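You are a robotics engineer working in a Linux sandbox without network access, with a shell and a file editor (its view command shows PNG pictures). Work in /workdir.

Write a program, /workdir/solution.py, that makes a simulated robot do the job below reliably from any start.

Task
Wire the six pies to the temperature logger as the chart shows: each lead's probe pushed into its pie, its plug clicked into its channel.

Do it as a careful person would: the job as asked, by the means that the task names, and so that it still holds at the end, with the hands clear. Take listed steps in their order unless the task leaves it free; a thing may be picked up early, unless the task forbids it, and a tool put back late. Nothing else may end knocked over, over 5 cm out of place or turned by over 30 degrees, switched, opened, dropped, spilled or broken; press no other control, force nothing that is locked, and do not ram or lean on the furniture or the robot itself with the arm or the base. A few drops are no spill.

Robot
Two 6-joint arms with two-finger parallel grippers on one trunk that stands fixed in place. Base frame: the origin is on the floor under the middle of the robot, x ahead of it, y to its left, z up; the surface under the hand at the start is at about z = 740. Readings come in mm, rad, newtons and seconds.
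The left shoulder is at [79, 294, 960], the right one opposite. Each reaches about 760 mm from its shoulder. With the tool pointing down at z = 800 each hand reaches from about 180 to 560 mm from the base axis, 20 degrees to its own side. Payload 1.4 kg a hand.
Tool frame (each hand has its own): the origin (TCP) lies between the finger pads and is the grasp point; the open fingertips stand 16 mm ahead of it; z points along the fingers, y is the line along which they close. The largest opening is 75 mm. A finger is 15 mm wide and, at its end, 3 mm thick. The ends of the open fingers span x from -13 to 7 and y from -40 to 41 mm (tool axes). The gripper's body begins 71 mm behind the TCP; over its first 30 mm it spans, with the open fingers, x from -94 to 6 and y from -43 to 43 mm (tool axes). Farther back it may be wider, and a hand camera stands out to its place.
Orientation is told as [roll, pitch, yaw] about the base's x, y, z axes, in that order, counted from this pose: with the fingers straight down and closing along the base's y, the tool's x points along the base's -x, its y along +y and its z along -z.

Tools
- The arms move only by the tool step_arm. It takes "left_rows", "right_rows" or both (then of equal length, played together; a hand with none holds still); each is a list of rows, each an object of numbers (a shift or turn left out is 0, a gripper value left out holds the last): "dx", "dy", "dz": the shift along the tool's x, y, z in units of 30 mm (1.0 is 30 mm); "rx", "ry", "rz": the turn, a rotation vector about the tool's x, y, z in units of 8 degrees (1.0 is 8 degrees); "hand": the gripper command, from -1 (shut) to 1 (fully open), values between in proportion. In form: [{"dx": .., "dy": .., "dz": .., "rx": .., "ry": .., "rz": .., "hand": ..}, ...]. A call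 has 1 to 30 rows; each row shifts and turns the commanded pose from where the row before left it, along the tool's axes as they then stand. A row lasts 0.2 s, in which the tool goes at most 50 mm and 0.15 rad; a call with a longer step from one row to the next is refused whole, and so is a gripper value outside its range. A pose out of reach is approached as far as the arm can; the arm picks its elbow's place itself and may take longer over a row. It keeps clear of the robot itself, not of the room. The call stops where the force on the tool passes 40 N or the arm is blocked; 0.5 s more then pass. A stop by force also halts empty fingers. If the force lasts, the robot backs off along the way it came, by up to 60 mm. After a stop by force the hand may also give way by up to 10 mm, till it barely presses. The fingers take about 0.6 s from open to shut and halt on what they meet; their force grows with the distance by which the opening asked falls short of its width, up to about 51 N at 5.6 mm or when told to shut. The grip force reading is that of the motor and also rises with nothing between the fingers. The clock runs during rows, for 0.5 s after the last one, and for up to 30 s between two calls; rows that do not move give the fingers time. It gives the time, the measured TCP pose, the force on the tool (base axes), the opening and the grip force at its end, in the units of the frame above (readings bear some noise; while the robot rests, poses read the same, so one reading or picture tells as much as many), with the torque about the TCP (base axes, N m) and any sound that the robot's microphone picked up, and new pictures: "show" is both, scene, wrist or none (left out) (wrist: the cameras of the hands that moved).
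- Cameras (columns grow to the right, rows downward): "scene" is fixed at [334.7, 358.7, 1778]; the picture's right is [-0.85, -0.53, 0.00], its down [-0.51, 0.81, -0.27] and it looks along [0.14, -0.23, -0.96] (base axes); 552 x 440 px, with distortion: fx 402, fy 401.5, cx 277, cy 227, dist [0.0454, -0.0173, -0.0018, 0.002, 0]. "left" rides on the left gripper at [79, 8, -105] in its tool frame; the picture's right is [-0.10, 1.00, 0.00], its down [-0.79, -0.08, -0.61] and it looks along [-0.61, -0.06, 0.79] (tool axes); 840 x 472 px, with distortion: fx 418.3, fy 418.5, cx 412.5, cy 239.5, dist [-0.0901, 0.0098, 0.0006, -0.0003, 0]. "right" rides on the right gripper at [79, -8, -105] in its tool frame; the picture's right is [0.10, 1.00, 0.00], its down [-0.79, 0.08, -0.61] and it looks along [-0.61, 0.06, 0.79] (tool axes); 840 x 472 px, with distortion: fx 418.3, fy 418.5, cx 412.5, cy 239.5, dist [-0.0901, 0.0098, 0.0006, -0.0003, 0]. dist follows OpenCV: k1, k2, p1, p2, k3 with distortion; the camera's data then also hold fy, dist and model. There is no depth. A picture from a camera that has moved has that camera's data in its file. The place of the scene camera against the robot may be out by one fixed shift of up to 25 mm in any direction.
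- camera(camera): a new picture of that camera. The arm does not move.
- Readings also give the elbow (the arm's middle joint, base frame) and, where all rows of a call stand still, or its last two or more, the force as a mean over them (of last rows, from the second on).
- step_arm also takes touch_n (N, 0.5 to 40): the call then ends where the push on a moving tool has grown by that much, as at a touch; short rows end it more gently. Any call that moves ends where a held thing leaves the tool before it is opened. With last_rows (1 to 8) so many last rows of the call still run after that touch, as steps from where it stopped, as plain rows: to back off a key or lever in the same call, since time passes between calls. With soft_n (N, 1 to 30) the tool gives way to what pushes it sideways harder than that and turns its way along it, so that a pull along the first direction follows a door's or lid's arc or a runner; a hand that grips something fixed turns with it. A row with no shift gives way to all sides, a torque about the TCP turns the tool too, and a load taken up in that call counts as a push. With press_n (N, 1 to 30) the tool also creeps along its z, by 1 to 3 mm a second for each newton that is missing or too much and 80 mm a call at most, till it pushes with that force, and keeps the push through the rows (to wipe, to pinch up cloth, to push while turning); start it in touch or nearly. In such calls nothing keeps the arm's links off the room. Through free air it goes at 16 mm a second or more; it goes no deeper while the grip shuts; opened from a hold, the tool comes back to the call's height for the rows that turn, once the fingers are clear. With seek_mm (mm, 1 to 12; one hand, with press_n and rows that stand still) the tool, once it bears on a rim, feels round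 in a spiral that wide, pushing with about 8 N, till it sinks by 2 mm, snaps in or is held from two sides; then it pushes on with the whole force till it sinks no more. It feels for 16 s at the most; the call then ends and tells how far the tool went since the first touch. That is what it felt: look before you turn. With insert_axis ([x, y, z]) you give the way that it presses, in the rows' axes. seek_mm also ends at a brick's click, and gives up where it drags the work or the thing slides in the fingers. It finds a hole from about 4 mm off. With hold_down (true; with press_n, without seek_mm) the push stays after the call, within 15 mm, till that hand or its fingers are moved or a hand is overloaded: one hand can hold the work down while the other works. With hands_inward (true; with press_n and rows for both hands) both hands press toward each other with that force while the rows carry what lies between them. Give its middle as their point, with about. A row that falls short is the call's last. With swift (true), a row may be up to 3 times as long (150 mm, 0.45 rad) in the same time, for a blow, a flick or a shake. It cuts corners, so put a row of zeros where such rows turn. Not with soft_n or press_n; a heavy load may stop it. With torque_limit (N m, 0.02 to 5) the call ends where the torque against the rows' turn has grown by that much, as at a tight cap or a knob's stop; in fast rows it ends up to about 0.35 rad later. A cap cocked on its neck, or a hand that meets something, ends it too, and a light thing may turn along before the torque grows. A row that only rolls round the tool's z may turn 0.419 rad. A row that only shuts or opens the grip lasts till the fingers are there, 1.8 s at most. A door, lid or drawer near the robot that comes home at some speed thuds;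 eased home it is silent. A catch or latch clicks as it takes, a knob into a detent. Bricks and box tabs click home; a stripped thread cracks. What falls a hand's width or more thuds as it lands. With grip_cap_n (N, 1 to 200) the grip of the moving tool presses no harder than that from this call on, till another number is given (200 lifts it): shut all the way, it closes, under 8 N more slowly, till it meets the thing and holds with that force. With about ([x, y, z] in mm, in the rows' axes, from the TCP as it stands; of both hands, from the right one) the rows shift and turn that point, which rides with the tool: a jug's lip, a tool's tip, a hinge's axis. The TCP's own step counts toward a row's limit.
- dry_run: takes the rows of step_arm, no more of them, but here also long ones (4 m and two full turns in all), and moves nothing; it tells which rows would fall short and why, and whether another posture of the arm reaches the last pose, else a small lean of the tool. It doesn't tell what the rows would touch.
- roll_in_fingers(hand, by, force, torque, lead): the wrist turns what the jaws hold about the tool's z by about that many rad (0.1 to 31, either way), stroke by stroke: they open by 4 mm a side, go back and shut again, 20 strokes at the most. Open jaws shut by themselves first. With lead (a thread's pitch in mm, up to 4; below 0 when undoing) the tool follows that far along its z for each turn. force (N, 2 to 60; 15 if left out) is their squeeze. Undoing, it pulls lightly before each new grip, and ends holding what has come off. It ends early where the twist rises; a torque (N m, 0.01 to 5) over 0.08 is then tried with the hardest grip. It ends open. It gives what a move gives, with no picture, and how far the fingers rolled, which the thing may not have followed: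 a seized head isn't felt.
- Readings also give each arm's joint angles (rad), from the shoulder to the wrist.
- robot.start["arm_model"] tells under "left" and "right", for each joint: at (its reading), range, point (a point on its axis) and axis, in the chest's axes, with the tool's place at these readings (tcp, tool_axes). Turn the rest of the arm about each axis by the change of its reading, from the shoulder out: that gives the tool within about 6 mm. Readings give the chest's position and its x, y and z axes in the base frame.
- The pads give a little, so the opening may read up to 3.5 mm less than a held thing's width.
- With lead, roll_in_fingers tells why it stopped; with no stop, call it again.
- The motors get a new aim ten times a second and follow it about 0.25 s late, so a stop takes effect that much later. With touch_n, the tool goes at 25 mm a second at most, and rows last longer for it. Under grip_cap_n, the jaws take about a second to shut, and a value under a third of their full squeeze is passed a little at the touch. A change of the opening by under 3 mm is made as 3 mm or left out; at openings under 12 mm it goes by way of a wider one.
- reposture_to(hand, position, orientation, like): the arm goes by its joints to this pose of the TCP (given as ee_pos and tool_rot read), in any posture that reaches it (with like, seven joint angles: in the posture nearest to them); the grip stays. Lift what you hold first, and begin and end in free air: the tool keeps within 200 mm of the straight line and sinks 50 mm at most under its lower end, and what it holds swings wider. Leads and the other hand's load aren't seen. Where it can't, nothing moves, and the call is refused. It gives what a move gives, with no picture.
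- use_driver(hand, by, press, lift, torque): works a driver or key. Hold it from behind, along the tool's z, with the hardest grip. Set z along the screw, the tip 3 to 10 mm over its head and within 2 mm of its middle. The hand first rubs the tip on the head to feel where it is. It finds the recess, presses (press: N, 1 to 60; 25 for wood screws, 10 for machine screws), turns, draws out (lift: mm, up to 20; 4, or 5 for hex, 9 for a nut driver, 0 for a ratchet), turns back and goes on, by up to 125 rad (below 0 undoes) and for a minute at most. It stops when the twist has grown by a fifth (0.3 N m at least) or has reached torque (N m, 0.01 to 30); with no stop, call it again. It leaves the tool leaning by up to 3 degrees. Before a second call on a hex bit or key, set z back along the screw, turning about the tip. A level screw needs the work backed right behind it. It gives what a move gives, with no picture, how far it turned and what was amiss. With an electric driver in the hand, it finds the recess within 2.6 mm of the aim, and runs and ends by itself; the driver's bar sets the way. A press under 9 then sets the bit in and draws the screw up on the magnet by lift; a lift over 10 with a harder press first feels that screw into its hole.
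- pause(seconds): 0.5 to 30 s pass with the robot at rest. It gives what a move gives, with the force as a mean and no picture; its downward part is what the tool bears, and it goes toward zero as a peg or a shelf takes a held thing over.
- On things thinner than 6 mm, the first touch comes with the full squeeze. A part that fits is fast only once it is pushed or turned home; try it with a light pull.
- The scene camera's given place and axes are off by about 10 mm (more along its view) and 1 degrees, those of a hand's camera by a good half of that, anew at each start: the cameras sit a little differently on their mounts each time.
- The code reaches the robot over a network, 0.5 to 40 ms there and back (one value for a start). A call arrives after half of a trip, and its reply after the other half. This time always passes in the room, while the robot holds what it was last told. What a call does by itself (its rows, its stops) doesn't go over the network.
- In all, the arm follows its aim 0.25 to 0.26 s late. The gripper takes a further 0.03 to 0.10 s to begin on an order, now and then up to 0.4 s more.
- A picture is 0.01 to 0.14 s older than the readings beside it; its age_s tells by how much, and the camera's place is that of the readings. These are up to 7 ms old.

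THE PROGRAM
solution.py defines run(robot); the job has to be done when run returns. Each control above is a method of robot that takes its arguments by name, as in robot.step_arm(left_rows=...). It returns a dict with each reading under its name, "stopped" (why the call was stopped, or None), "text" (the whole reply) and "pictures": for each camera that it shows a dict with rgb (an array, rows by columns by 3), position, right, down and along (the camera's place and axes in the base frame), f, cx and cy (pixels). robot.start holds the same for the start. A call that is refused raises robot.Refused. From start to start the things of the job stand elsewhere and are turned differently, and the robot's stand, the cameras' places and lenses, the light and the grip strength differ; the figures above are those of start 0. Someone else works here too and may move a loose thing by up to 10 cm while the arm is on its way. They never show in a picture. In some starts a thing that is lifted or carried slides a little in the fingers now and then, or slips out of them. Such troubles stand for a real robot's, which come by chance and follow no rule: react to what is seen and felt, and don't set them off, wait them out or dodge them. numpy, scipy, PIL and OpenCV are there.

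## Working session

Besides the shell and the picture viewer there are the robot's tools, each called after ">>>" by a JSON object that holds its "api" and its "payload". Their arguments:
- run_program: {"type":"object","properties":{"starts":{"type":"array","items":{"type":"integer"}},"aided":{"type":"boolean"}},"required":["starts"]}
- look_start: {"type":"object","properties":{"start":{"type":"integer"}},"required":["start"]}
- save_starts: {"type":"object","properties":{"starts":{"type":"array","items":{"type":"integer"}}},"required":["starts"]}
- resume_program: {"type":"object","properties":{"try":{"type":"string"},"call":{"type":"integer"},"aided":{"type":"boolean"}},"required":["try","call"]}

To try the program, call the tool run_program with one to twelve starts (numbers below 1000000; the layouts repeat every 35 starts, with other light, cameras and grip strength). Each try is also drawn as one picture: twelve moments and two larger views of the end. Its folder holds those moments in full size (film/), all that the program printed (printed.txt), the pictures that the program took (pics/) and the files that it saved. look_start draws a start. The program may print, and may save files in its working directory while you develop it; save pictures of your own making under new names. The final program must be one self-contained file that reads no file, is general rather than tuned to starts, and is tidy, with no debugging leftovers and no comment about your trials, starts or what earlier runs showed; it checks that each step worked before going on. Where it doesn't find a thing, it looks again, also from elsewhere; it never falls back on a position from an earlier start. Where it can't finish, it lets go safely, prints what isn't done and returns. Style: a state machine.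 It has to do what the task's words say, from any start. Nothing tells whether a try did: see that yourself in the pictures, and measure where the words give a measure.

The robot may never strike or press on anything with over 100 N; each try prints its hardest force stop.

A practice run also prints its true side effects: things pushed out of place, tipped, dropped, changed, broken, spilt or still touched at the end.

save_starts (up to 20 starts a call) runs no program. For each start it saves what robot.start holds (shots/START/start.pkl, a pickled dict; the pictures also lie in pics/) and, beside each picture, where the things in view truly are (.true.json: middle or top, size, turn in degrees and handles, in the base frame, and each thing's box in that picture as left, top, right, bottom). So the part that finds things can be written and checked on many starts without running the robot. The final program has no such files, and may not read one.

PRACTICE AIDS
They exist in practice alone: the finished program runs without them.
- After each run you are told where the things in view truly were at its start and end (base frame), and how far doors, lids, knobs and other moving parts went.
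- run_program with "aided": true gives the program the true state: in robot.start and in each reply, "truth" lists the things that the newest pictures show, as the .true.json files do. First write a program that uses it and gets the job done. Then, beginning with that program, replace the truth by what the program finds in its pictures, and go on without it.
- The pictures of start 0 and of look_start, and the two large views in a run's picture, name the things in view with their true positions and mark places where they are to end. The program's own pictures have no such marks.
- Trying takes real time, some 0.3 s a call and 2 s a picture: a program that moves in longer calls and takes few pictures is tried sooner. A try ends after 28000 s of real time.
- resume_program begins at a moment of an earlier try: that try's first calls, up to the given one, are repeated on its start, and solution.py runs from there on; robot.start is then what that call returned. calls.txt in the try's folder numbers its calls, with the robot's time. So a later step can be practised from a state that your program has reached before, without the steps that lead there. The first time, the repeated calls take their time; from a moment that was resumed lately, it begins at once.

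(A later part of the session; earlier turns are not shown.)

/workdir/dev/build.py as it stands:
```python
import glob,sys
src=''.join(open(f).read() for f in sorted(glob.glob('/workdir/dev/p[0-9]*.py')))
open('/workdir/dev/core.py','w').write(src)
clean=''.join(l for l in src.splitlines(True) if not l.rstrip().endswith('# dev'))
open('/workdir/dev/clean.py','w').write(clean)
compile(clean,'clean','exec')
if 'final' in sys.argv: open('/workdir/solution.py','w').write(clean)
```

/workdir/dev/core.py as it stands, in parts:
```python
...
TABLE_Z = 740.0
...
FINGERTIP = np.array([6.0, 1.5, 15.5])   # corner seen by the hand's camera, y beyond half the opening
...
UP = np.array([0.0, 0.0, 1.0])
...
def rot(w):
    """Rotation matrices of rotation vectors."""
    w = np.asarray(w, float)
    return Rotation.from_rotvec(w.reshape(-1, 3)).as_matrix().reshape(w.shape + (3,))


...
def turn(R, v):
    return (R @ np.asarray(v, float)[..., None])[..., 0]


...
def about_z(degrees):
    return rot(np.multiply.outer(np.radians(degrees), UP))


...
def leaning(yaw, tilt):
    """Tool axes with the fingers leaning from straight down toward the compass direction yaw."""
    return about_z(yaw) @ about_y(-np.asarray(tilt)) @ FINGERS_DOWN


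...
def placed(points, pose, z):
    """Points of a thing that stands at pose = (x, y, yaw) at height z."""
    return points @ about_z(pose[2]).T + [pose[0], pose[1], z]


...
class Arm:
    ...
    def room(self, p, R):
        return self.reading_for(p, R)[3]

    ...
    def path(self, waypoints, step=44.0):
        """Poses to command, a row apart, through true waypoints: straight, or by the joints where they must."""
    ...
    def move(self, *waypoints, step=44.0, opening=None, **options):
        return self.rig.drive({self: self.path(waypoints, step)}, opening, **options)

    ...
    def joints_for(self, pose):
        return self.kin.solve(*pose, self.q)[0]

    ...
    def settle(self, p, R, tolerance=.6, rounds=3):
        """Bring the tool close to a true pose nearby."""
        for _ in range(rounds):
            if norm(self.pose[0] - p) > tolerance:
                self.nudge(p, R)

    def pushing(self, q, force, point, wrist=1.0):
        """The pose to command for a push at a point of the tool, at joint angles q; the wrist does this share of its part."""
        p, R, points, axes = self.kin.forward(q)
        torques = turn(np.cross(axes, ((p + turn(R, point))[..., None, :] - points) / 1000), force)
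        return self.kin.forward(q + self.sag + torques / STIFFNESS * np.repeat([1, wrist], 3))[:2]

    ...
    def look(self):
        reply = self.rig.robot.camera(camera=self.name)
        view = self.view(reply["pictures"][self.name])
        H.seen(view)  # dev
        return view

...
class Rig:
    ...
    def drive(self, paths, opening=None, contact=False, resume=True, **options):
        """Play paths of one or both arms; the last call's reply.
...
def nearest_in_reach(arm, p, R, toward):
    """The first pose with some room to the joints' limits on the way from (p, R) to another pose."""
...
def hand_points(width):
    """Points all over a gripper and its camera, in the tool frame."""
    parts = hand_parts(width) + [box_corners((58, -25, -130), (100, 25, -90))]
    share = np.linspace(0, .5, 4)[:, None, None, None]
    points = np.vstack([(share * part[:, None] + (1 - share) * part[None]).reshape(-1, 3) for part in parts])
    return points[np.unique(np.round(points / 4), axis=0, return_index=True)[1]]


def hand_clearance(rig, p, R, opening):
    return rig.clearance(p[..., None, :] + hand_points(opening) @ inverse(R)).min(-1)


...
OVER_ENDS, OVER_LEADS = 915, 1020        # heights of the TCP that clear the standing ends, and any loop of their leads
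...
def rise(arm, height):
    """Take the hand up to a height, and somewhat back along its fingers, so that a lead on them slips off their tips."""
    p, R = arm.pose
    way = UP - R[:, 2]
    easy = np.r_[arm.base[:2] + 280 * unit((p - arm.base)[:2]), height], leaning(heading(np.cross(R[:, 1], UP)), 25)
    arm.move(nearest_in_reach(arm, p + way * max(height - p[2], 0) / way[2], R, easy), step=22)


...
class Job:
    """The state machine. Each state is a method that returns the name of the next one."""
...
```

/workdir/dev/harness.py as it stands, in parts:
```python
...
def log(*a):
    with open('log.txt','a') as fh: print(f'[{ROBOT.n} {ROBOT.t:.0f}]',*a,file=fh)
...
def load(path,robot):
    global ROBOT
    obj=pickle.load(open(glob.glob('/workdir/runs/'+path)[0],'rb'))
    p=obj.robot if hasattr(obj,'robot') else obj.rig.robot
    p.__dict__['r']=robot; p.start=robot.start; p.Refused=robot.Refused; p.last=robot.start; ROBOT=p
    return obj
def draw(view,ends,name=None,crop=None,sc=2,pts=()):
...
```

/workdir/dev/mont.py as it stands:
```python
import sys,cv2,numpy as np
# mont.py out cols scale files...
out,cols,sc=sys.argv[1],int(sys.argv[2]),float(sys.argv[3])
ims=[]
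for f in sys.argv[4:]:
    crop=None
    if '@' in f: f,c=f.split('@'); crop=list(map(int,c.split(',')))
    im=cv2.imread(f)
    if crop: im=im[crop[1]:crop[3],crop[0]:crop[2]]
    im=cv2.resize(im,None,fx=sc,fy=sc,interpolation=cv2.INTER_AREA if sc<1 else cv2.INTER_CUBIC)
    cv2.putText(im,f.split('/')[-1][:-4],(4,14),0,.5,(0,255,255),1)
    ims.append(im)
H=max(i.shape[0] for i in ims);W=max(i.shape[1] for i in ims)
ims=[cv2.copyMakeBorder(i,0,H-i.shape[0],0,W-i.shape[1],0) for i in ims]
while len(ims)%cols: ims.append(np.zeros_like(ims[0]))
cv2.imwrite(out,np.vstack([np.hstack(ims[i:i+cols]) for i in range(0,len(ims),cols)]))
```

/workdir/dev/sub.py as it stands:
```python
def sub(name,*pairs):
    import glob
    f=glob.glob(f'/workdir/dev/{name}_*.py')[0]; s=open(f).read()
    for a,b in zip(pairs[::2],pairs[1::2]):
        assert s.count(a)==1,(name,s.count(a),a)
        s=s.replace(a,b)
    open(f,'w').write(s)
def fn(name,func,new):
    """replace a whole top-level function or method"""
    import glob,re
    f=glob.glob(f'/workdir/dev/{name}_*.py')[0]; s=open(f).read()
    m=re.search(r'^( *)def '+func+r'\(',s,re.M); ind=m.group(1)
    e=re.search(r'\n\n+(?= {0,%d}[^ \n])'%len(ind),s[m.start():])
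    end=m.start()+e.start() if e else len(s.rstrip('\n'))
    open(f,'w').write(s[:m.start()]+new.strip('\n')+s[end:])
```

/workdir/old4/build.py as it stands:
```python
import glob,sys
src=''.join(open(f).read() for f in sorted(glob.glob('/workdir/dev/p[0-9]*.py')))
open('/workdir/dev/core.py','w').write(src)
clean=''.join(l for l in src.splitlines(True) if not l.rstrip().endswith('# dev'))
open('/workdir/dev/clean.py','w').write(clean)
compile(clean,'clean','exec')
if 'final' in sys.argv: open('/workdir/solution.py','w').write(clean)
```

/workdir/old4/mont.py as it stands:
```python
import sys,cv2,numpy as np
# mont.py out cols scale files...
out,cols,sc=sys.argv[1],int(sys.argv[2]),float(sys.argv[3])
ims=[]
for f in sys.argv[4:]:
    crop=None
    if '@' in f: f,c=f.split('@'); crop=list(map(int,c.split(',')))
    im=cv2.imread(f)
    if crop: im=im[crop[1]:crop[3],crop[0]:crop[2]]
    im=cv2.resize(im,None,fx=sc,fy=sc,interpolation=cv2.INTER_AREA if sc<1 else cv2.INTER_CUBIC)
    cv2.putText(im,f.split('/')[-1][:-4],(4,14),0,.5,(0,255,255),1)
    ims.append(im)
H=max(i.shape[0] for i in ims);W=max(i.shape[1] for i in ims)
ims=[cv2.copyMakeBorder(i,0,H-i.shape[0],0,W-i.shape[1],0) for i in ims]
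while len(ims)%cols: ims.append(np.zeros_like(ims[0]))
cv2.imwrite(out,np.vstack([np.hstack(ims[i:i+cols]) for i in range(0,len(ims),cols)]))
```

View /workdir/tmp/m.png

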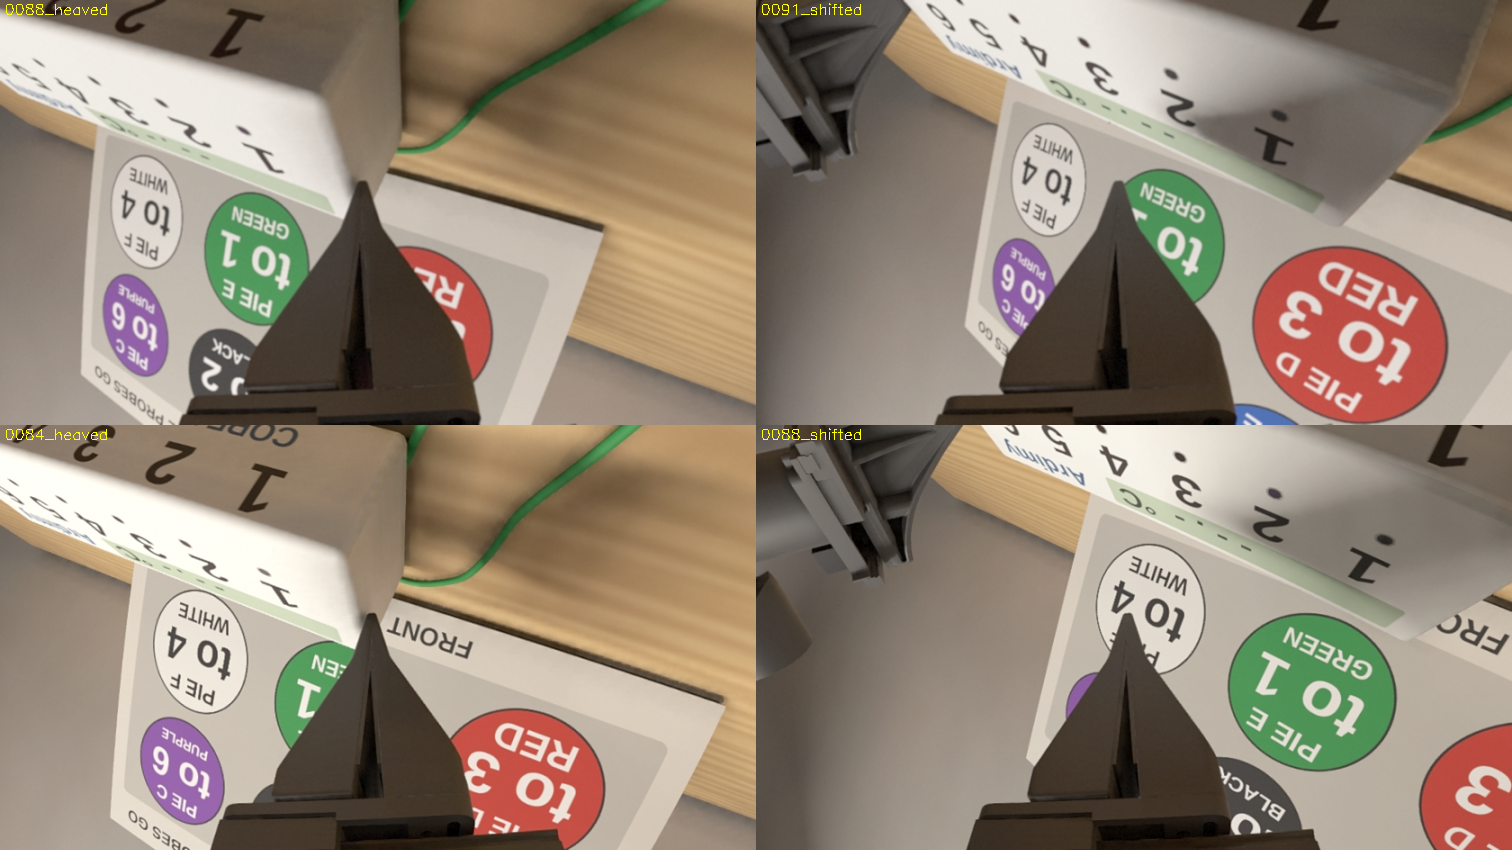

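```bash
cd /workdir && cat > tmp/e.py <<'E'
import sys; sys.path.insert(0,'/workdir/dev')
from sub import *
fn('p5','pose_at_logger','''
def pose_at_logger(rig, arm, tip, height):
    """A pose with the tip of the outer finger at some height on the logger's end on this arm's side."""
    spot = placed(np.array([24, 123 * arm.side, 0]), rig.logger, TABLE_Z + height)
    outward = about_z(rig.logger[2])[:, 1] * arm.side
    tilt, roll = np.array(list(itertools.product((15, 30, 45), (25, 30, 35))), float).T
    Rs = rot(np.multiply.outer(np.radians(-arm.side * roll), [1, 0, 0])) @ leaning(0, tilt)
    ps = spot - turn(Rs, tip)
    gap = hand_clearance(rig, ps + 10 * outward, Rs, 2 * abs(tip[1]))
    k = np.argmax(np.minimum(arm.room(ps - 90 * outward, Rs), .15) + .03 * np.minimum(gap, 5))
    H.log("at logger", arm.name, tilt[k], roll[k], gap[k])  # dev
    return ps[k], Rs[k]
''')
fn('p5','shift_logger','''
def shift_logger(rig, distance):
    """Lift the logger's left end between both hands, and set the logger down a little farther to the right."""
    leftward, starts = about_z(rig.logger[2])[:, 1], {}
    for arm, opening, height in ((rig.left, H.OPEN, 31), (rig.right, 0, 18)):
        tip = np.array([0, opening / 2, FINGERTIP[2]])
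        p, R = pose_at_logger(rig, arm, tip, height)
        beside = p + 18 * arm.side * leftward
        arm.move(nearest_in_reach(arm, beside + 70 * UP, R, (beside, R)), (beside, R), step=30, opening=opening)
        arm.settle(p + 4 * arm.side * leftward, R, tolerance=2, rounds=2)
        starts[arm] = *arm.read_pose, tip
    moved = lambda: rig.left.read_pose[0] - starts[rig.left][0]

    def clasp(squeeze, heave, shift):
        forces = {rig.left: heave * UP - squeeze * leftward, rig.right: squeeze * leftward}
        rig.drive({arm: [arm.pushing(arm.joints_for((p - shift * leftward, R)), forces[arm], tip)] * 2
                   for arm, (p, R, tip) in starts.items()}, contact=True)
        H.log("clasp", squeeze, heave, shift, moved(), rig.right.read_pose[0] - starts[rig.right][0], rig.left.force, rig.right.force)  # dev

    for squeeze in (3, H.SQ * .6, H.SQ):
        clasp(squeeze, 0, 0)
    H.draw(rig.left.look(), [], "clasped", sc=1)  # dev
    clasped, heave, shift = moved(), 2, 0
    while (clasped - moved()) @ leftward < distance and shift < distance + 30 and (moved() - clasped)[2] < 19:
        if (moved() - clasped)[2] < 9 and heave < 14:
            heave += 1
        else:
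            if not shift: H.draw(rig.left.look(), [], "heaved", sc=1)  # dev
            shift += 6
        clasp(H.SQ, heave, shift)
    H.draw(rig.left.look(), [], "shifted", sc=1)  # dev
    shift = min((clasped - moved()) @ leftward, distance)
    for squeeze, share in ((H.SQ, .66), (H.SQ, .33), (9, 0), (4, 0), (-2, 0)):
        clasp(squeeze, share * heave, shift)
    for arm in rig.arms:
        rise(arm, OVER_ENDS)
''')
E
python3 tmp/e.py && python3 dev/build.py && cat > solution.py <<'E'
import sys,os; sys.path.insert(0,'/workdir/dev')
import core
from core import *
import harness as H
K=int(os.getcwd().split('start')[-1])
H.OPEN,H.SQ=[(0,16),(70,11)][K//35%2]
H.STOP=lambda job: job.state in('swing','recover')
_plan=Job.plan
def plan(self):
    self.tasks.sort(key=lambda t:t.colour!='green'); return _plan(self)
Job.plan=plan
def finish(self):
    self.arm.look()
Job.finish=finish
E
```

```text
(no output)
```

>>> {"api": "run_program", "payload": {"starts": [404,416,439,451], "aided": true}}

```text
start 404: the program ran to its end; ended at 117 s after 126 calls; force stops 0; side effects: lg green lead plug is still touched; picture: runs/036_start404/film.png
truly, at the start (base frame, mm): red lead middle [385.0, 367.0, 743.0]; red probe middle [267.0, 433.0, 746.0], turned -111.0 degrees; red plug middle [260.0, 395.0, 746.0], turned -111.0 degrees; blue lead middle [402.0, 318.0, 744.0]; blue probe middle [272.0, 345.0, 746.0], turned -102.0 degrees; blue plug middle [275.0, 313.0, 746.0], turned -94.0 degrees; green lead middle [487.0, 126.0, 743.0]; green probe middle [390.0, 218.0, 746.0], turned -125.0 degrees; green plug middle [373.0, 184.0, 746.0], turned -125.0 degrees; black lead middle [388.0, -177.0, 743.0]; black probe middle [254.0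, -187.0, 746.0], turned -77.0 degrees; black plug middle [268.0, -222.0, 746.0], turned -77.0 degrees; white lead middle [452.0, -241.0, 743.0]; white probe middle [321.0, -270.0, 746.0], turned -69.0 degrees; white plug middle [340.0, -304.0, 746.0], turned -69.0 degrees; purple lead middle [465.0, -354.0, 743.0]
truly, at the end (base frame, mm): red lead middle [385.0, 367.0, 743.0]; blue lead middle [402.0, 318.0, 744.0]; green lead middle [486.0, 130.0, 756.0]; green probe middle [390.0, 218.0, 746.0], turned -125.0 degrees; green plug middle [388.0, 175.0, 828.0], turned -125.0 degrees; black lead middle [388.0, -177.0, 743.0]; black probe middle [254.0, -187.0, 746.0], turned -78.0 degrees; black plug middle [268.0, -222.0, 746.0], turned -77.0 degrees; white lead middle [452.0, -241.0, 743.0]; white probe middle [321.0, -270.0, 746.0], turned -69.0 degrees; white plug middle [340.0, -304.0, 746.0], turned -69.0 degrees; purple lead middle [465.0, -354.0, 743.0]; purple probe middle [350.0, -423.0, 746.0], turned -51.0 degrees; purple plug middle [379.0, -448.0, 746.0], turned -51.0 degrees; pie tin middle [328.0, -1.0, 766.0], turned -93.0 degrees; temperature logger middle [496.0, -18.0, 768.0], turned -95.0 degrees

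start 416: the program ran to its end; ended at 117 s after 122 calls; force stops 0; side effects: lg green lead plug is still touched; picture: runs/036_start416/film.png
truly, at the start (base frame, mm): red lead middle [446.0, 317.0, 743.0]; red probe middle [325.0, 382.0, 746.0], turned -112.0 degrees; red plug middle [324.0, 343.0, 746.0], turned -107.0 degrees; blue lead middle [449.0, 243.0, 743.0]; blue probe middle [320.0, 282.0, 746.0], turned -101.0 degrees; blue plug middle [322.0, 244.0, 746.0], turned -95.0 degrees; green lead middle [540.0, 118.0, 743.0]; green probe middle [430.0, 195.0, 746.0], turned -116.0 degrees; green plug middle [419.0, 158.0, 746.0], turned -116.0 degrees; black lead middle [447.0, -178.0, 743.0]; black probe middle [313.0, -186.0, 746.0], turned -78.0 degrees; black plug middle [327.0, -222.0, 746.0], turned -78.0 degrees; white lead middle [578.0, -228.0, 743.0]; white probe middle [445.0, -215.0, 746.0], turned -87.0 degrees; white plug middle [453.0, -252.0, 746.0], turned -87.0 degrees; purple lead middle [443.0, -416.0, 743.0]
truly, at the end (base frame, mm): red lead middle [446.0, 317.0, 743.0]; red probe middle [325.0, 382.0, 746.0], turned -112.0 degrees; red plug middle [324.0, 343.0, 746.0], turned -107.0 degrees; blue lead middle [449.0, 243.0, 743.0]; blue probe middle [320.0, 282.0, 746.0], turned -101.0 degrees; blue plug middle [322.0, 244.0, 746.0], turned -95.0 degrees; green lead middle [525.0, 121.0, 754.0]; green probe middle [418.0, 201.0, 746.0], turned -111.0 degrees; green plug middle [432.0, 150.0, 822.0], turned -119.0 degrees; black lead middle [446.0, -179.0, 743.0]; black probe middle [310.0, -187.0, 746.0], turned -79.0 degrees; black plug middle [327.0, -222.0, 746.0], turned -78.0 degrees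; white lead middle [578.0, -228.0, 743.0]; white probe middle [445.0, -215.0, 746.0], turned -87.0 degrees; white plug middle [453.0, -252.0, 746.0], turned -87.0 degrees; purple lead middle [443.0, -416.0, 743.0]

start 439: the program ran to its end; ended at 119 s after 123 calls; force stops 0; side effects: lg green lead plug is still touched; picture: runs/036_start439/film.png
truly, at the start (base frame, mm): red lead middle [385.0, 367.0, 743.0]; red probe middle [267.0, 433.0, 746.0], turned -111.0 degrees; red plug middle [260.0, 395.0, 746.0], turned -111.0 degrees; blue lead middle [402.0, 318.0, 744.0]; blue probe middle [272.0, 345.0, 746.0], turned -102.0 degrees; blue plug middle [275.0, 313.0, 746.0], turned -94.0 degrees; green lead middle [487.0, 126.0, 743.0]; green probe middle [390.0, 218.0, 746.0], turned -125.0 degrees; green plug middle [373.0, 184.0, 746.0], turned -125.0 degrees; black lead middle [388.0, -177.0, 743.0]; black probe middle [254.0, -187.0, 746.0], turned -77.0 degrees; black plug middle [268.0, -222.0, 746.0], turned -77.0 degrees; white lead middle [452.0, -241.0, 743.0]; white probe middle [321.0, -270.0, 746.0], turned -69.0 degrees; white plug middle [340.0, -304.0, 746.0], turned -69.0 degrees; purple lead middle [465.0, -354.0, 743.0]
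truly, at the end (base frame, mm): red lead middle [385.0, 367.0, 743.0]; red probe middle [267.0, 433.0, 746.0], turned -111.0 degrees; red plug middle [260.0, 395.0, 746.0], turned -111.0 degrees; blue lead middle [402.0, 318.0, 744.0]; blue probe middle [272.0, 345.0, 746.0], turned -102.0 degrees; blue plug middle [275.0, 313.0, 746.0], turned -94.0 degrees; green lead middle [484.0, 130.0, 755.0]; green probe middle [390.0, 218.0, 746.0], turned -125.0 degrees; green plug middle [389.0, 176.0, 827.0], turned -125.0 degrees; black lead middle [387.0, -176.0, 743.0]; black probe middle [253.0, -187.0, 746.0], turned -76.0 degrees; black plug middle [268.0, -222.0, 746.0], turned -77.0 degrees; white lead middle [452.0, -241.0, 743.0]; white probe middle [321.0, -270.0, 746.0], turned -69.0 degrees; white plug middle [340.0, -304.0, 746.0], turned -69.0 degrees; purple lead middle [465.0, -354.0, 743.0]

start 451: the program ran to its end; ended at 114 s after 122 calls; force stops 0; side effects: lg green lead plug is still touched; picture: runs/036_start451/film.png
truly, at the start (base frame, mm): red lead middle [446.0, 317.0, 743.0]; red probe middle [325.0, 382.0, 746.0], turned -112.0 degrees; red plug middle [324.0, 342.0, 746.0], turned -107.0 degrees; blue lead middle [449.0, 243.0, 743.0]; blue probe middle [320.0, 282.0, 746.0], turned -101.0 degrees; blue plug middle [322.0, 244.0, 746.0], turned -95.0 degrees; green lead middle [540.0, 118.0, 743.0]; green probe middle [430.0, 195.0, 746.0], turned -116.0 degrees; green plug middle [419.0, 158.0, 746.0], turned -116.0 degrees; black lead middle [447.0, -178.0, 743.0]; black probe middle [313.0, -186.0, 746.0], turned -78.0 degrees; black plug middle [327.0, -222.0, 746.0], turned -78.0 degrees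; white lead middle [578.0, -228.0, 743.0]; white probe middle [445.0, -215.0, 746.0], turned -87.0 degrees; white plug middle [452.0, -253.0, 746.0], turned -87.0 degrees; purple lead middle [443.0, -416.0, 743.0]
truly, at the end (base frame, mm): red lead middle [446.0, 317.0, 743.0]; red probe middle [325.0, 382.0, 746.0], turned -112.0 degrees; red plug middle [324.0, 342.0, 746.0], turned -107.0 degrees; blue lead middle [449.0, 243.0, 743.0]; blue probe middle [320.0, 282.0, 746.0], turned -101.0 degrees; blue plug middle [322.0, 244.0, 746.0], turned -95.0 degrees; green lead middle [524.0, 118.0, 752.0]; green probe middle [414.0, 202.0, 746.0], turned -113.0 degrees; green plug middle [436.0, 143.0, 821.0], turned -117.0 degrees; black lead middle [445.0, -180.0, 743.0]; black probe middle [309.0, -187.0, 746.0], turned -79.0 degrees; black plug middle [327.0, -222.0, 746.0], turned -78.0 degrees; white lead middle [578.0, -228.0, 743.0]; white probe middle [445.0, -215.0, 746.0], turned -87.0 degrees; white plug middle [452.0, -253.0, 746.0], turned -87.0 degrees; purple lead middle [443.0, -416.0, 743.0]
```

```bash
cd /workdir && for k in 404 416 439 451; do echo $k; grep -e clasp -e MOVED  runs/036_start$k/log.txt | cut -d' ' -f4- | cut -c1-100 | awk 'NR==3||NR>7'; done;  python3 dev/mont.py tmp/m.png 4 0.5 $(for k in 404 416 439 451; do ls runs/036_start$k/dbg/*{clasped,shifted}.png;  ls runs/036_start$k/dbg/*over.png | tail -1; ls runs/036_start$k/dbg/*ends.png | tail -1; done)
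```

```text
404
11 0 0 [-2.4 -4.1  1. ] [-0.4  3.5  1.2] [ 0.2  9.8 -0.5] [  0.7 -11.4   0.4]
11 7 0 [-1.  -4.4  5. ] [-0.5  3.4  1.2] [-0.5  9.9 -4.2] [  0.  -10.5   0. ]
11 8 0 [-0.1 -4.5  6.6] [-0.5  3.4  1.2] [-0.8 10.4 -5.4] [  0.3 -10.6   0.8]
11 9 0 [ 2.8 -5.  11.2] [-0.6  3.4  1.2] [-1.4 11.1 -4.2] [ -0.9 -10.6   0.4]
11 9 6 [ 9.7 -6.9 16.1] [-0.7  1.4  1.4] [-0.3 11.4 -4.5] [ 0.5 -8.5 -0.8]
11 9 12 [ 15.2 -10.2  19.4] [-1.1 -0.4  1.9] [ 0.5 11.4 -3.9] [ 2.  -7.5 -1.4]
11 9 18 [ 23.6 -14.6  26.5] [-2.2 -2.8  1.9] [ 6.1 10.1 -6.1] [ 0.8 -7.7  0.1]
11 5.94 10.618772738728389 [ 22.6 -13.8  24.4] [-2.1 -2.1  2.1] [ 2.7 10.5 -1.1] [ -0.4 -10.2   1.7]
11 2.97 10.618772738728389 [ 21.9 -13.2  23.3] [-2.1 -2.1  2.1] [ 1.7 10.3  1.3] [  0.2 -10.7   1.1]
9 0 10.618772738728389 [ 21.8 -12.   21.9] [-1.9 -2.9  1.9] [0.4 9.  3.9] [-1.3 -8.1  0.5]
4 0 10.618772738728389 [ 21.2 -10.1  19.4] [-1.8 -4.7  0.8] [0.3 5.1 3. ] [ 0.5 -2.9  0.9]
-2 0 10.618772738728389 [ 6.4 -0.2 -3.3] [  0.6 -17.6  -2.7] [-0.4 -0.1  1.5] [ 2.4  1.  -1.2]
logger [15.9 -7.9 -7.4] [0, 1, 2, 3, 4, 5]
416
11 0 0 [-1.2 -5.2  2.5] [-0.9  4.   1.6] [-0.1  9.1 -0.7] [  3.3 -11.2  -0.7]
11 7 0 [ 2.5 -5.6  7.7] [-0.9  4.1  0.8] [ 2.3  9.3 -5.9] [ -0.1 -11.4   0.2]
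11 8 0 [ 3.6 -5.5  8.9] [-0.9  4.   0.8] [ 0.5  9.3 -5.7] [  0.  -10.3  -0.2]
11 9 0 [ 8.1 -5.9 15.5] [-1.   3.9  0.7] [ 1.2 10.6 -6.3] [ -0.1 -11.    1. ]
11 9 6 [13.2 -8.3 21.1] [-1.1  2.7  0.6] [-0.3 10.5 -5.8] [  0.8 -10.   -0.2]
11 9 12 [ 20.4 -12.2  27.5] [-1.7  0.8  0.4] [ 3.  10.1 -5.5] [ 0.4 -8.4 -0.8]
11 5.94 6.4123161020537776 [16.5 -9.7 22.5] [-1.8  1.7  0.6] [ 9.   7.7 -4.9] [ -0.2 -10.7  -0.2]
11 2.97 6.4123161020537776 [15.6 -9.9 20.2] [-1.8  1.7  0.6] [ 1.7  9.2 -2.7] [ 1.1 -9.4  0.5]
9 0 6.4123161020537776 [15.4 -8.7 17.9] [-1.7  1.1  0.6] [2.  8.5 2.7] [ 0.6 -7.6 -0.9]
4 0 6.4123161020537776 [15.7 -6.3 16.9] [-1.4 -0.7  0.2] [-0.2  4.7  1.8] [-1.2 -2.5 -0.6]
-2 0 6.4123161020537776 [ 7.3  3.6 -2.3] [  2. -13.  -2.] [ 1.4  1.2 -0.2] [-0.3  0.7  0.2]
logger [ 7.4  0.3 -3.7] [4, 5]
439
16 0 0 [-1.6 -5.8  2. ] [-0.7  4.9  1.5] [ 1.  13.6 -0.8] [  1.3 -14.   -1.2]
16 7 0 [ 0.3 -5.9  4.8] [-0.8  5.   1.4] [-0.3 14.8 -6. ] [  0.1 -14.3  -1.2]
16 8 0 [ 2.  -6.4  6.1] [-0.8  4.9  1.4] [-1.2 15.6 -5.1] [ -0.3 -14.7   0. ]
16 9 0 [ 4.7 -6.6  8. ] [-0.9  4.9  1.3] [ 0.8 15.2 -6.2] [ -0.3 -12.4  -0.4]
16 10 0 [11.2 -7.3 14.5] [-1.3  5.   1.1] [ 0.8 14.8 -6.2] [ -0.3 -14.    0.7]
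16 10 6 [ 19.7 -11.1  22.8] [-2.2  3.2  0.9] [ 0.8 15.7 -5. ] [ -0.7 -14.3  -0.2]
16 6.6000000000000005 5.268265512324843 [ 19.6 -10.9  22. ] [-2.2  3.1  0.9] [ 2.9 14.6 -3.6] [  0. 
16 3.3000000000000003 5.268265512324843 [14.3 -9.2 13.1] [-2.4  3.7  1.3] [ 1.5 13.5 -1.6] [  2.9 -1
9 0 5.268265512324843 [14.2 -5.9 11.1] [-2.3  1.2  0.2] [1.8 9.5 1.1] [ 0.1 -6.9  0. ]
4 0 5.268265512324843 [13.9 -3.6 10.1] [-1.9 -0.5 -0.1] [ 1.6  3.  -0.4] [ 0.1 -3.4  0.5]
-2 0 5.268265512324843 [5.2 4.5 0.6] [  2.3 -15.4  -3.1] [-0.7  0.4 -0.7] [ 1.4  0.3 -0.2]
logger [ 7.3  0.9 -4.5] [2, 3, 4, 5]
451
16 0 0 [-0.8 -7.6  2.2] [-1.4  5.7  0.8] [ 1.6 14.4  0.3] [ -0.4 -15.4  -0.1]
16 7 0 [ 1.9 -7.9  6.5] [-1.4  5.6  0.7] [ 0.8 14.7 -5.5] [  1.4 -14.5   1.1]
16 8 0 [ 5.7 -8.2 10. ] [-1.4  5.5  0.7] [-4.6 17.  -5.2] [  0.4 -15.5   1. ]
16 9 0 [12.3 -9.5 15.8] [-1.5  5.3  0.5] [ 2.1 14.8 -5.5] [ -0.8 -15.7   1.2]
16 9 6 [ 16.9 -11.6  20.3] [-1.7  4.6  0.5] [ 2.2 13.9 -4.8] [  1.4 -13.6  -0.5]
16 9 12 [ 23.2 -14.9  25.2] [-2.9  2.2  0.3] [ 1.5 15.  -3. ] [  1.  -14.1  -0.7]
16 5.94 6.745024015855463 [ 24.  -14.3  25.2] [-3.1  2.7  0.3] [ 5.1 13.3 -3.8] [ -0.3 -14.4  -0.7]
16 2.97 6.745024015855463 [ 23.1 -14.2  23.8] [-3.1  2.7  0.4] [ 4.7 13.  -0.1] [ -0.7 -13.8  -0.5]
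9 0 6.745024015855463 [ 22.7 -10.5  20.2] [-2.9  0.5 -0.2] [5.3 6.2 0. ] [ 0.3 -7.9 -0.5]
4 0 6.745024015855463 [17.6 -7.1 15.1] [-2.3 -1.1 -0.2] [2.4 3.  0. ] [ 0.2 -3.7 -0.7]
-2 0 6.745024015855463 [5.5 3.9 1.3] [ -0.5 -13.9  -3.7] [ 4.3 -0.8 -2.2] [ 2.5  0.6 -1. ]
logger [11.4  0.2 -6.2] [3, 4, 5]
```

View /workdir/tmp/m.png

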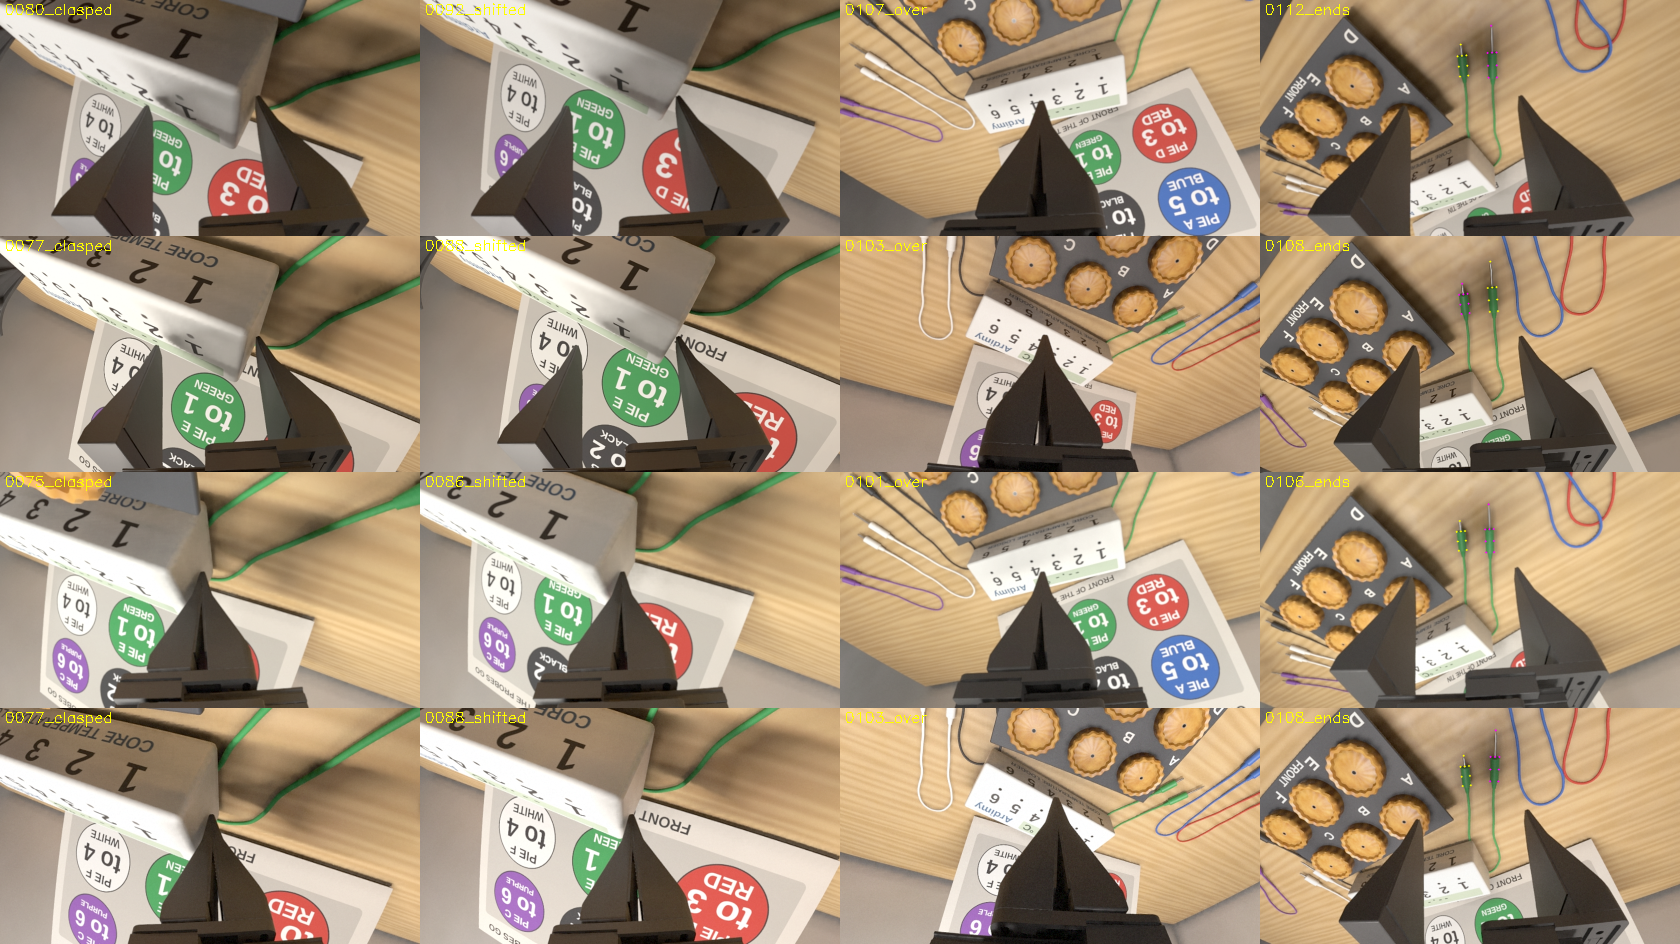

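```bash
cd /workdir && cat > tmp/e.py <<'E'
import sys; sys.path.insert(0,'/workdir/dev')
from sub import *
sub('p5','(15, 30, 45), (25, 30, 35)','(15, 25, 35), H.ROLLS[arm.side]')
fn('p5','shift_logger','''
def shift_logger(rig, distance):
    """Lift the logger's left end between both hands, and set the logger down a little farther to the right."""
    axes, starts = about_z(rig.logger[2]), {}
    leftward = axes[:, 1]
    for arm, opening, height in ((rig.left, H.OPEN, 31), (rig.right, 0, 20)):
        tip = np.array([0, opening / 2, FINGERTIP[2]])
        p, R = pose_at_logger(rig, arm, tip, height)
        beside = p + 18 * arm.side * leftward
        arm.move(nearest_in_reach(arm, beside + 70 * UP, R, (beside, R)), (beside, R), step=30, opening=opening)
        arm.settle(p + 4 * arm.side * leftward, R, tolerance=2, rounds=2)
        starts[arm] = *arm.read_pose, tip

    def clasp(squeeze, heave=0, left=np.zeros(3), right=np.zeros(3)):
        paths = {}
        for arm, offset, upward in ((rig.left, left, heave), (rig.right, right, 0)):
            p, R, tip = starts[arm]
            force = upward * UP - squeeze * arm.side * leftward
            paths[arm] = [arm.pushing(arm.joints_for((p + axes @ offset, R)), force, tip)] * 2
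        rig.drive(paths, contact=True)
        H.log("clasp", squeeze, heave, left, right[1], rig.left.read_pose[0] - starts[rig.left][0], rig.right.read_pose[0] - starts[rig.right][0], rig.left.force, rig.right.force)  # dev
        return rig.left.read_pose[0] @ axes

    for share in (.15, .4, .7, 1):
        clasped = clasp(share * H.SQ)
    H.draw(rig.left.look(), [], "clasped", sc=1)  # dev
    left, right = np.zeros((2, 3))
    for _ in range(30):
        back, across, up = clasp(H.SQ, 5, left, right) - clasped
        if across < -distance or up > 22:
            break
        left += [-.5 * back, across - left[1], .5 * (12 - up)]
        right[1] -= 6 * (up > 8)
    H.draw(rig.left.look(), [], "shifted", sc=1)  # dev
    left[1] = right[1] = max(across, -distance)
    for share, lifted in ((1, .5), (1, 0), (.6, 0), (.25, 0), (-.1, 0)):
        clasp(share * H.SQ, 5 * lifted, left * [lifted, 1, lifted], right)
    for arm in rig.arms:
        rise(arm, OVER_ENDS)
''')
E
python3 tmp/e.py && python3 dev/build.py && sed -i 's/^H.OPEN,H.SQ=.*/H.OPEN,H.SQ,H.ROLLS=[(0,23,{1:(45,38),-1:(45,38)}),(70,17,{1:(35,30),-1:(45,38)})][K\/\/35%2]/' solution.py && cat > tmp/t.py <<'E'
import sys,glob,pickle; sys.path.insert(0,'/workdir/dev')
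import core; from core import *
import harness as H
H.log=print; H.ROLLS={1:(45,38),-1:(45,38)}
for k in (229,241):
    job=pickle.load(open(glob.glob(f'runs/034_start{k}/ck/*_plan.pkl')[0],'rb')); rig=job.rig
    for arm in rig.arms:
        p,R=pose_at_logger(rig,arm,FINGERTIP*UP,20)
        pts=p+hand_points(0)@R.T
        print(p,R[:,2],'clear',hand_clearance(rig,p,R,0),arm.room(p,R),'lowest',pts[:,2].min())
E
python3 tmp/t.py
```

```text
at logger left 25.0 45.0 5.435512125533791
[481.8 134.9 769.9] [ 0.4 -0.6 -0.6] clear -4.564487874466224 0.8401268099272182 lowest 755.4116806424385
at logger right 25.0 45.0 5.3879441753146295
[ 482.9 -131.   769.9] [ 0.4  0.6 -0.6] clear -4.612055824685356 0.836515744442131 lowest 755.4116806424385
at logger left 25.0 45.0 5.288937730540539
[547.1 122.6 769.9] [ 0.4 -0.6 -0.6] clear -4.711062269459447 0.6680970919553839 lowest 755.4116806424385
at logger right 25.0 45.0 5.537008052768783
[ 541.3 -143.2  769.9] [ 0.4  0.6 -0.6] clear -4.462991947231231 0.6828483177745722 lowest 755.4116806424385
```

>>> {"api": "run_program", "payload": {"starts": [404,416,439,451], "aided": true}}

```text
start 404: the program ran to its end; ended at 129 s after 138 calls; force stops 0; side effects: lg green lead plug is still touched; picture: runs/037_start404/film.png
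truly, at the start (base frame, mm): red lead middle [385.0, 367.0, 743.0]; red probe middle [267.0, 433.0, 746.0], turned -111.0 degrees; red plug middle [260.0, 395.0, 746.0], turned -111.0 degrees; blue lead middle [402.0, 318.0, 744.0]; blue probe middle [272.0, 345.0, 746.0], turned -102.0 degrees; blue plug middle [275.0, 313.0, 746.0], turned -94.0 degrees; green lead middle [487.0, 126.0, 743.0]; green probe middle [390.0, 218.0, 746.0], turned -125.0 degrees; green plug middle [373.0, 184.0, 746.0], turned -125.0 degrees; black lead middle [388.0, -177.0, 743.0]; black probe middle [254.0, -187.0, 746.0], turned -77.0 degrees; black plug middle [268.0, -222.0, 746.0], turned -77.0 degrees; white lead middle [452.0, -241.0, 743.0]; white probe middle [321.0, -270.0, 746.0], turned -69.0 degrees; white plug middle [340.0, -304.0, 746.0], turned -69.0 degrees; purple lead middle [465.0, -354.0, 743.0]
truly, at the end (base frame, mm): red lead middle [385.0, 367.0, 743.0]; blue lead middle [402.0, 318.0, 744.0]; green lead middle [480.0, 117.0, 756.0]; green probe middle [387.0, 221.0, 746.0], turned -127.0 degrees; green plug middle [395.0, 167.0, 825.0], turned -131.0 degrees; black lead middle [381.0, -195.0, 743.0]; black probe middle [239.0, -188.0, 746.0], turned -84.0 degrees; black plug middle [265.0, -222.0, 746.0], turned -85.0 degrees; white lead middle [453.0, -244.0, 743.0]; white probe middle [321.0, -270.0, 746.0], turned -70.0 degrees; white plug middle [340.0, -304.0, 746.0], turned -69.0 degrees; purple lead middle [465.0, -354.0, 743.0]; purple probe middle [350.0, -423.0, 746.0], turned -51.0 degrees; purple plug middle [379.0, -448.0, 746.0], turned -51.0 degrees; pie tin middle [328.0, -1.0, 766.0], turned -93.0 degrees; temperature logger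 middle [477.0, -40.0, 768.0], turned -90.0 degrees

start 416: the program ran to its end; ended at 125 s after 128 calls; force stops 0; side effects: lg green lead plug is still touched; picture: runs/037_start416/film.png
truly, at the start (base frame, mm): red lead middle [446.0, 317.0, 743.0]; red probe middle [325.0, 382.0, 746.0], turned -112.0 degrees; red plug middle [324.0, 343.0, 746.0], turned -107.0 degrees; blue lead middle [449.0, 243.0, 743.0]; blue probe middle [320.0, 282.0, 746.0], turned -101.0 degrees; blue plug middle [322.0, 244.0, 746.0], turned -95.0 degrees; green lead middle [540.0, 118.0, 743.0]; green probe middle [430.0, 195.0, 746.0], turned -116.0 degrees; green plug middle [419.0, 158.0, 746.0], turned -116.0 degrees; black lead middle [447.0, -178.0, 743.0]; black probe middle [313.0, -186.0, 746.0], turned -78.0 degrees; black plug middle [327.0, -222.0, 746.0], turned -78.0 degrees; white lead middle [578.0, -228.0, 743.0]; white probe middle [445.0, -215.0, 746.0], turned -87.0 degrees; white plug middle [453.0, -252.0, 746.0], turned -87.0 degrees; purple lead middle [443.0, -416.0, 743.0]
truly, at the end (base frame, mm): red lead middle [446.0, 317.0, 743.0]; red probe middle [325.0, 382.0, 746.0], turned -112.0 degrees; red plug middle [324.0, 343.0, 746.0], turned -107.0 degrees; blue lead middle [449.0, 243.0, 743.0]; blue probe middle [320.0, 282.0, 746.0], turned -101.0 degrees; blue plug middle [322.0, 244.0, 746.0], turned -95.0 degrees; green lead middle [533.0, 122.0, 757.0]; green probe middle [421.0, 199.0, 746.0], turned -112.0 degrees; green plug middle [431.0, 151.0, 828.0], turned -117.0 degrees; black lead middle [441.0, -184.0, 743.0]; black probe middle [304.0, -188.0, 746.0], turned -79.0 degrees; black plug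 middle [322.0, -223.0, 746.0], turned -81.0 degrees; white lead middle [578.0, -228.0, 743.0]; white probe middle [445.0, -215.0, 746.0], turned -87.0 degrees; white plug middle [453.0, -252.0, 746.0], turned -87.0 degrees; purple lead middle [443.0, -416.0, 743.0]

start 439: the program ran to its end; ended at 128 s after 128 calls; force stops 0; side effects: lg green lead plug is still touched; picture: runs/037_start439/film.png
truly, at the start (base frame, mm): red lead middle [385.0, 367.0, 743.0]; red probe middle [267.0, 433.0, 746.0], turned -111.0 degrees; red plug middle [260.0, 395.0, 746.0], turned -111.0 degrees; blue lead middle [402.0, 318.0, 744.0]; blue probe middle [272.0, 345.0, 746.0], turned -102.0 degrees; blue plug middle [275.0, 313.0, 746.0], turned -94.0 degrees; green lead middle [487.0, 126.0, 743.0]; green probe middle [390.0, 218.0, 746.0], turned -125.0 degrees; green plug middle [373.0, 184.0, 746.0], turned -125.0 degrees; black lead middle [388.0, -177.0, 743.0]; black probe middle [254.0, -187.0, 746.0], turned -77.0 degrees; black plug middle [268.0, -222.0, 746.0], turned -77.0 degrees; white lead middle [452.0, -241.0, 743.0]; white probe middle [321.0, -270.0, 746.0], turned -69.0 degrees; white plug middle [340.0, -304.0, 746.0], turned -69.0 degrees; purple lead middle [465.0, -354.0, 743.0]
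truly, at the end (base frame, mm): red lead middle [385.0, 367.0, 743.0]; red probe middle [267.0, 433.0, 746.0], turned -111.0 degrees; red plug middle [260.0, 395.0, 746.0], turned -111.0 degrees; blue lead middle [402.0, 318.0, 744.0]; blue probe middle [272.0, 345.0, 746.0], turned -102.0 degrees; blue plug middle [275.0, 313.0, 746.0], turned -94.0 degrees; green lead middle [479.0, 115.0, 755.0]; green probe middle [388.0, 220.0, 746.0], turned -130.0 degrees; green plug middle [395.0, 166.0, 825.0], turned -132.0 degrees; black lead middle [377.0, -196.0, 743.0]; black probe middle [231.0, -190.0, 746.0], turned -83.0 degrees; black plug middle [265.0, -223.0, 746.0], turned -86.0 degrees; white lead middle [452.0, -243.0, 743.0]; white probe middle [321.0, -270.0, 746.0], turned -70.0 degrees; white plug middle [340.0, -304.0, 746.0], turned -69.0 degrees; purple lead middle [465.0, -354.0, 743.0]

start 451: the program ran to its end; ended at 124 s after 129 calls; force stops 0; side effects: lg green lead plug is still touched; picture: runs/037_start451/film.png
truly, at the start (base frame, mm): red lead middle [446.0, 317.0, 743.0]; red probe middle [325.0, 382.0, 746.0], turned -112.0 degrees; red plug middle [324.0, 342.0, 746.0], turned -107.0 degrees; blue lead middle [449.0, 243.0, 743.0]; blue probe middle [320.0, 282.0, 746.0], turned -101.0 degrees; blue plug middle [322.0, 244.0, 746.0], turned -95.0 degrees; green lead middle [540.0, 118.0, 743.0]; green probe middle [430.0, 195.0, 746.0], turned -116.0 degrees; green plug middle [419.0, 158.0, 746.0], turned -116.0 degrees; black lead middle [447.0, -178.0, 743.0]; black probe middle [313.0, -186.0, 746.0], turned -78.0 degrees; black plug middle [327.0, -222.0, 746.0], turned -78.0 degrees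; white lead middle [578.0, -228.0, 743.0]; white probe middle [445.0, -215.0, 746.0], turned -87.0 degrees; white plug middle [452.0, -253.0, 746.0], turned -87.0 degrees; purple lead middle [443.0, -416.0, 743.0]
truly, at the end (base frame, mm): red lead middle [446.0, 317.0, 743.0]; red probe middle [325.0, 382.0, 746.0], turned -112.0 degrees; red plug middle [324.0, 342.0, 746.0], turned -107.0 degrees; blue lead middle [449.0, 243.0, 743.0]; blue probe middle [320.0, 282.0, 746.0], turned -101.0 degrees; blue plug middle [322.0, 244.0, 746.0], turned -95.0 degrees; green lead middle [525.0, 108.0, 754.0]; green probe middle [421.0, 201.0, 746.0], turned -120.0 degrees; green plug middle [437.0, 145.0, 823.0], turned -123.0 degrees; black lead middle [435.0, -190.0, 743.0]; black probe middle [296.0, -188.0, 746.0], turned -81.0 degrees; black plug middle [316.0, -223.0, 746.0], turned -79.0 degrees; white lead middle [577.0, -229.0, 743.0]; white probe middle [443.0, -220.0, 746.0], turned -86.0 degrees; white plug middle [452.0, -253.0, 746.0], turned -87.0 degrees; purple lead middle [443.0, -416.0, 743.0]
```

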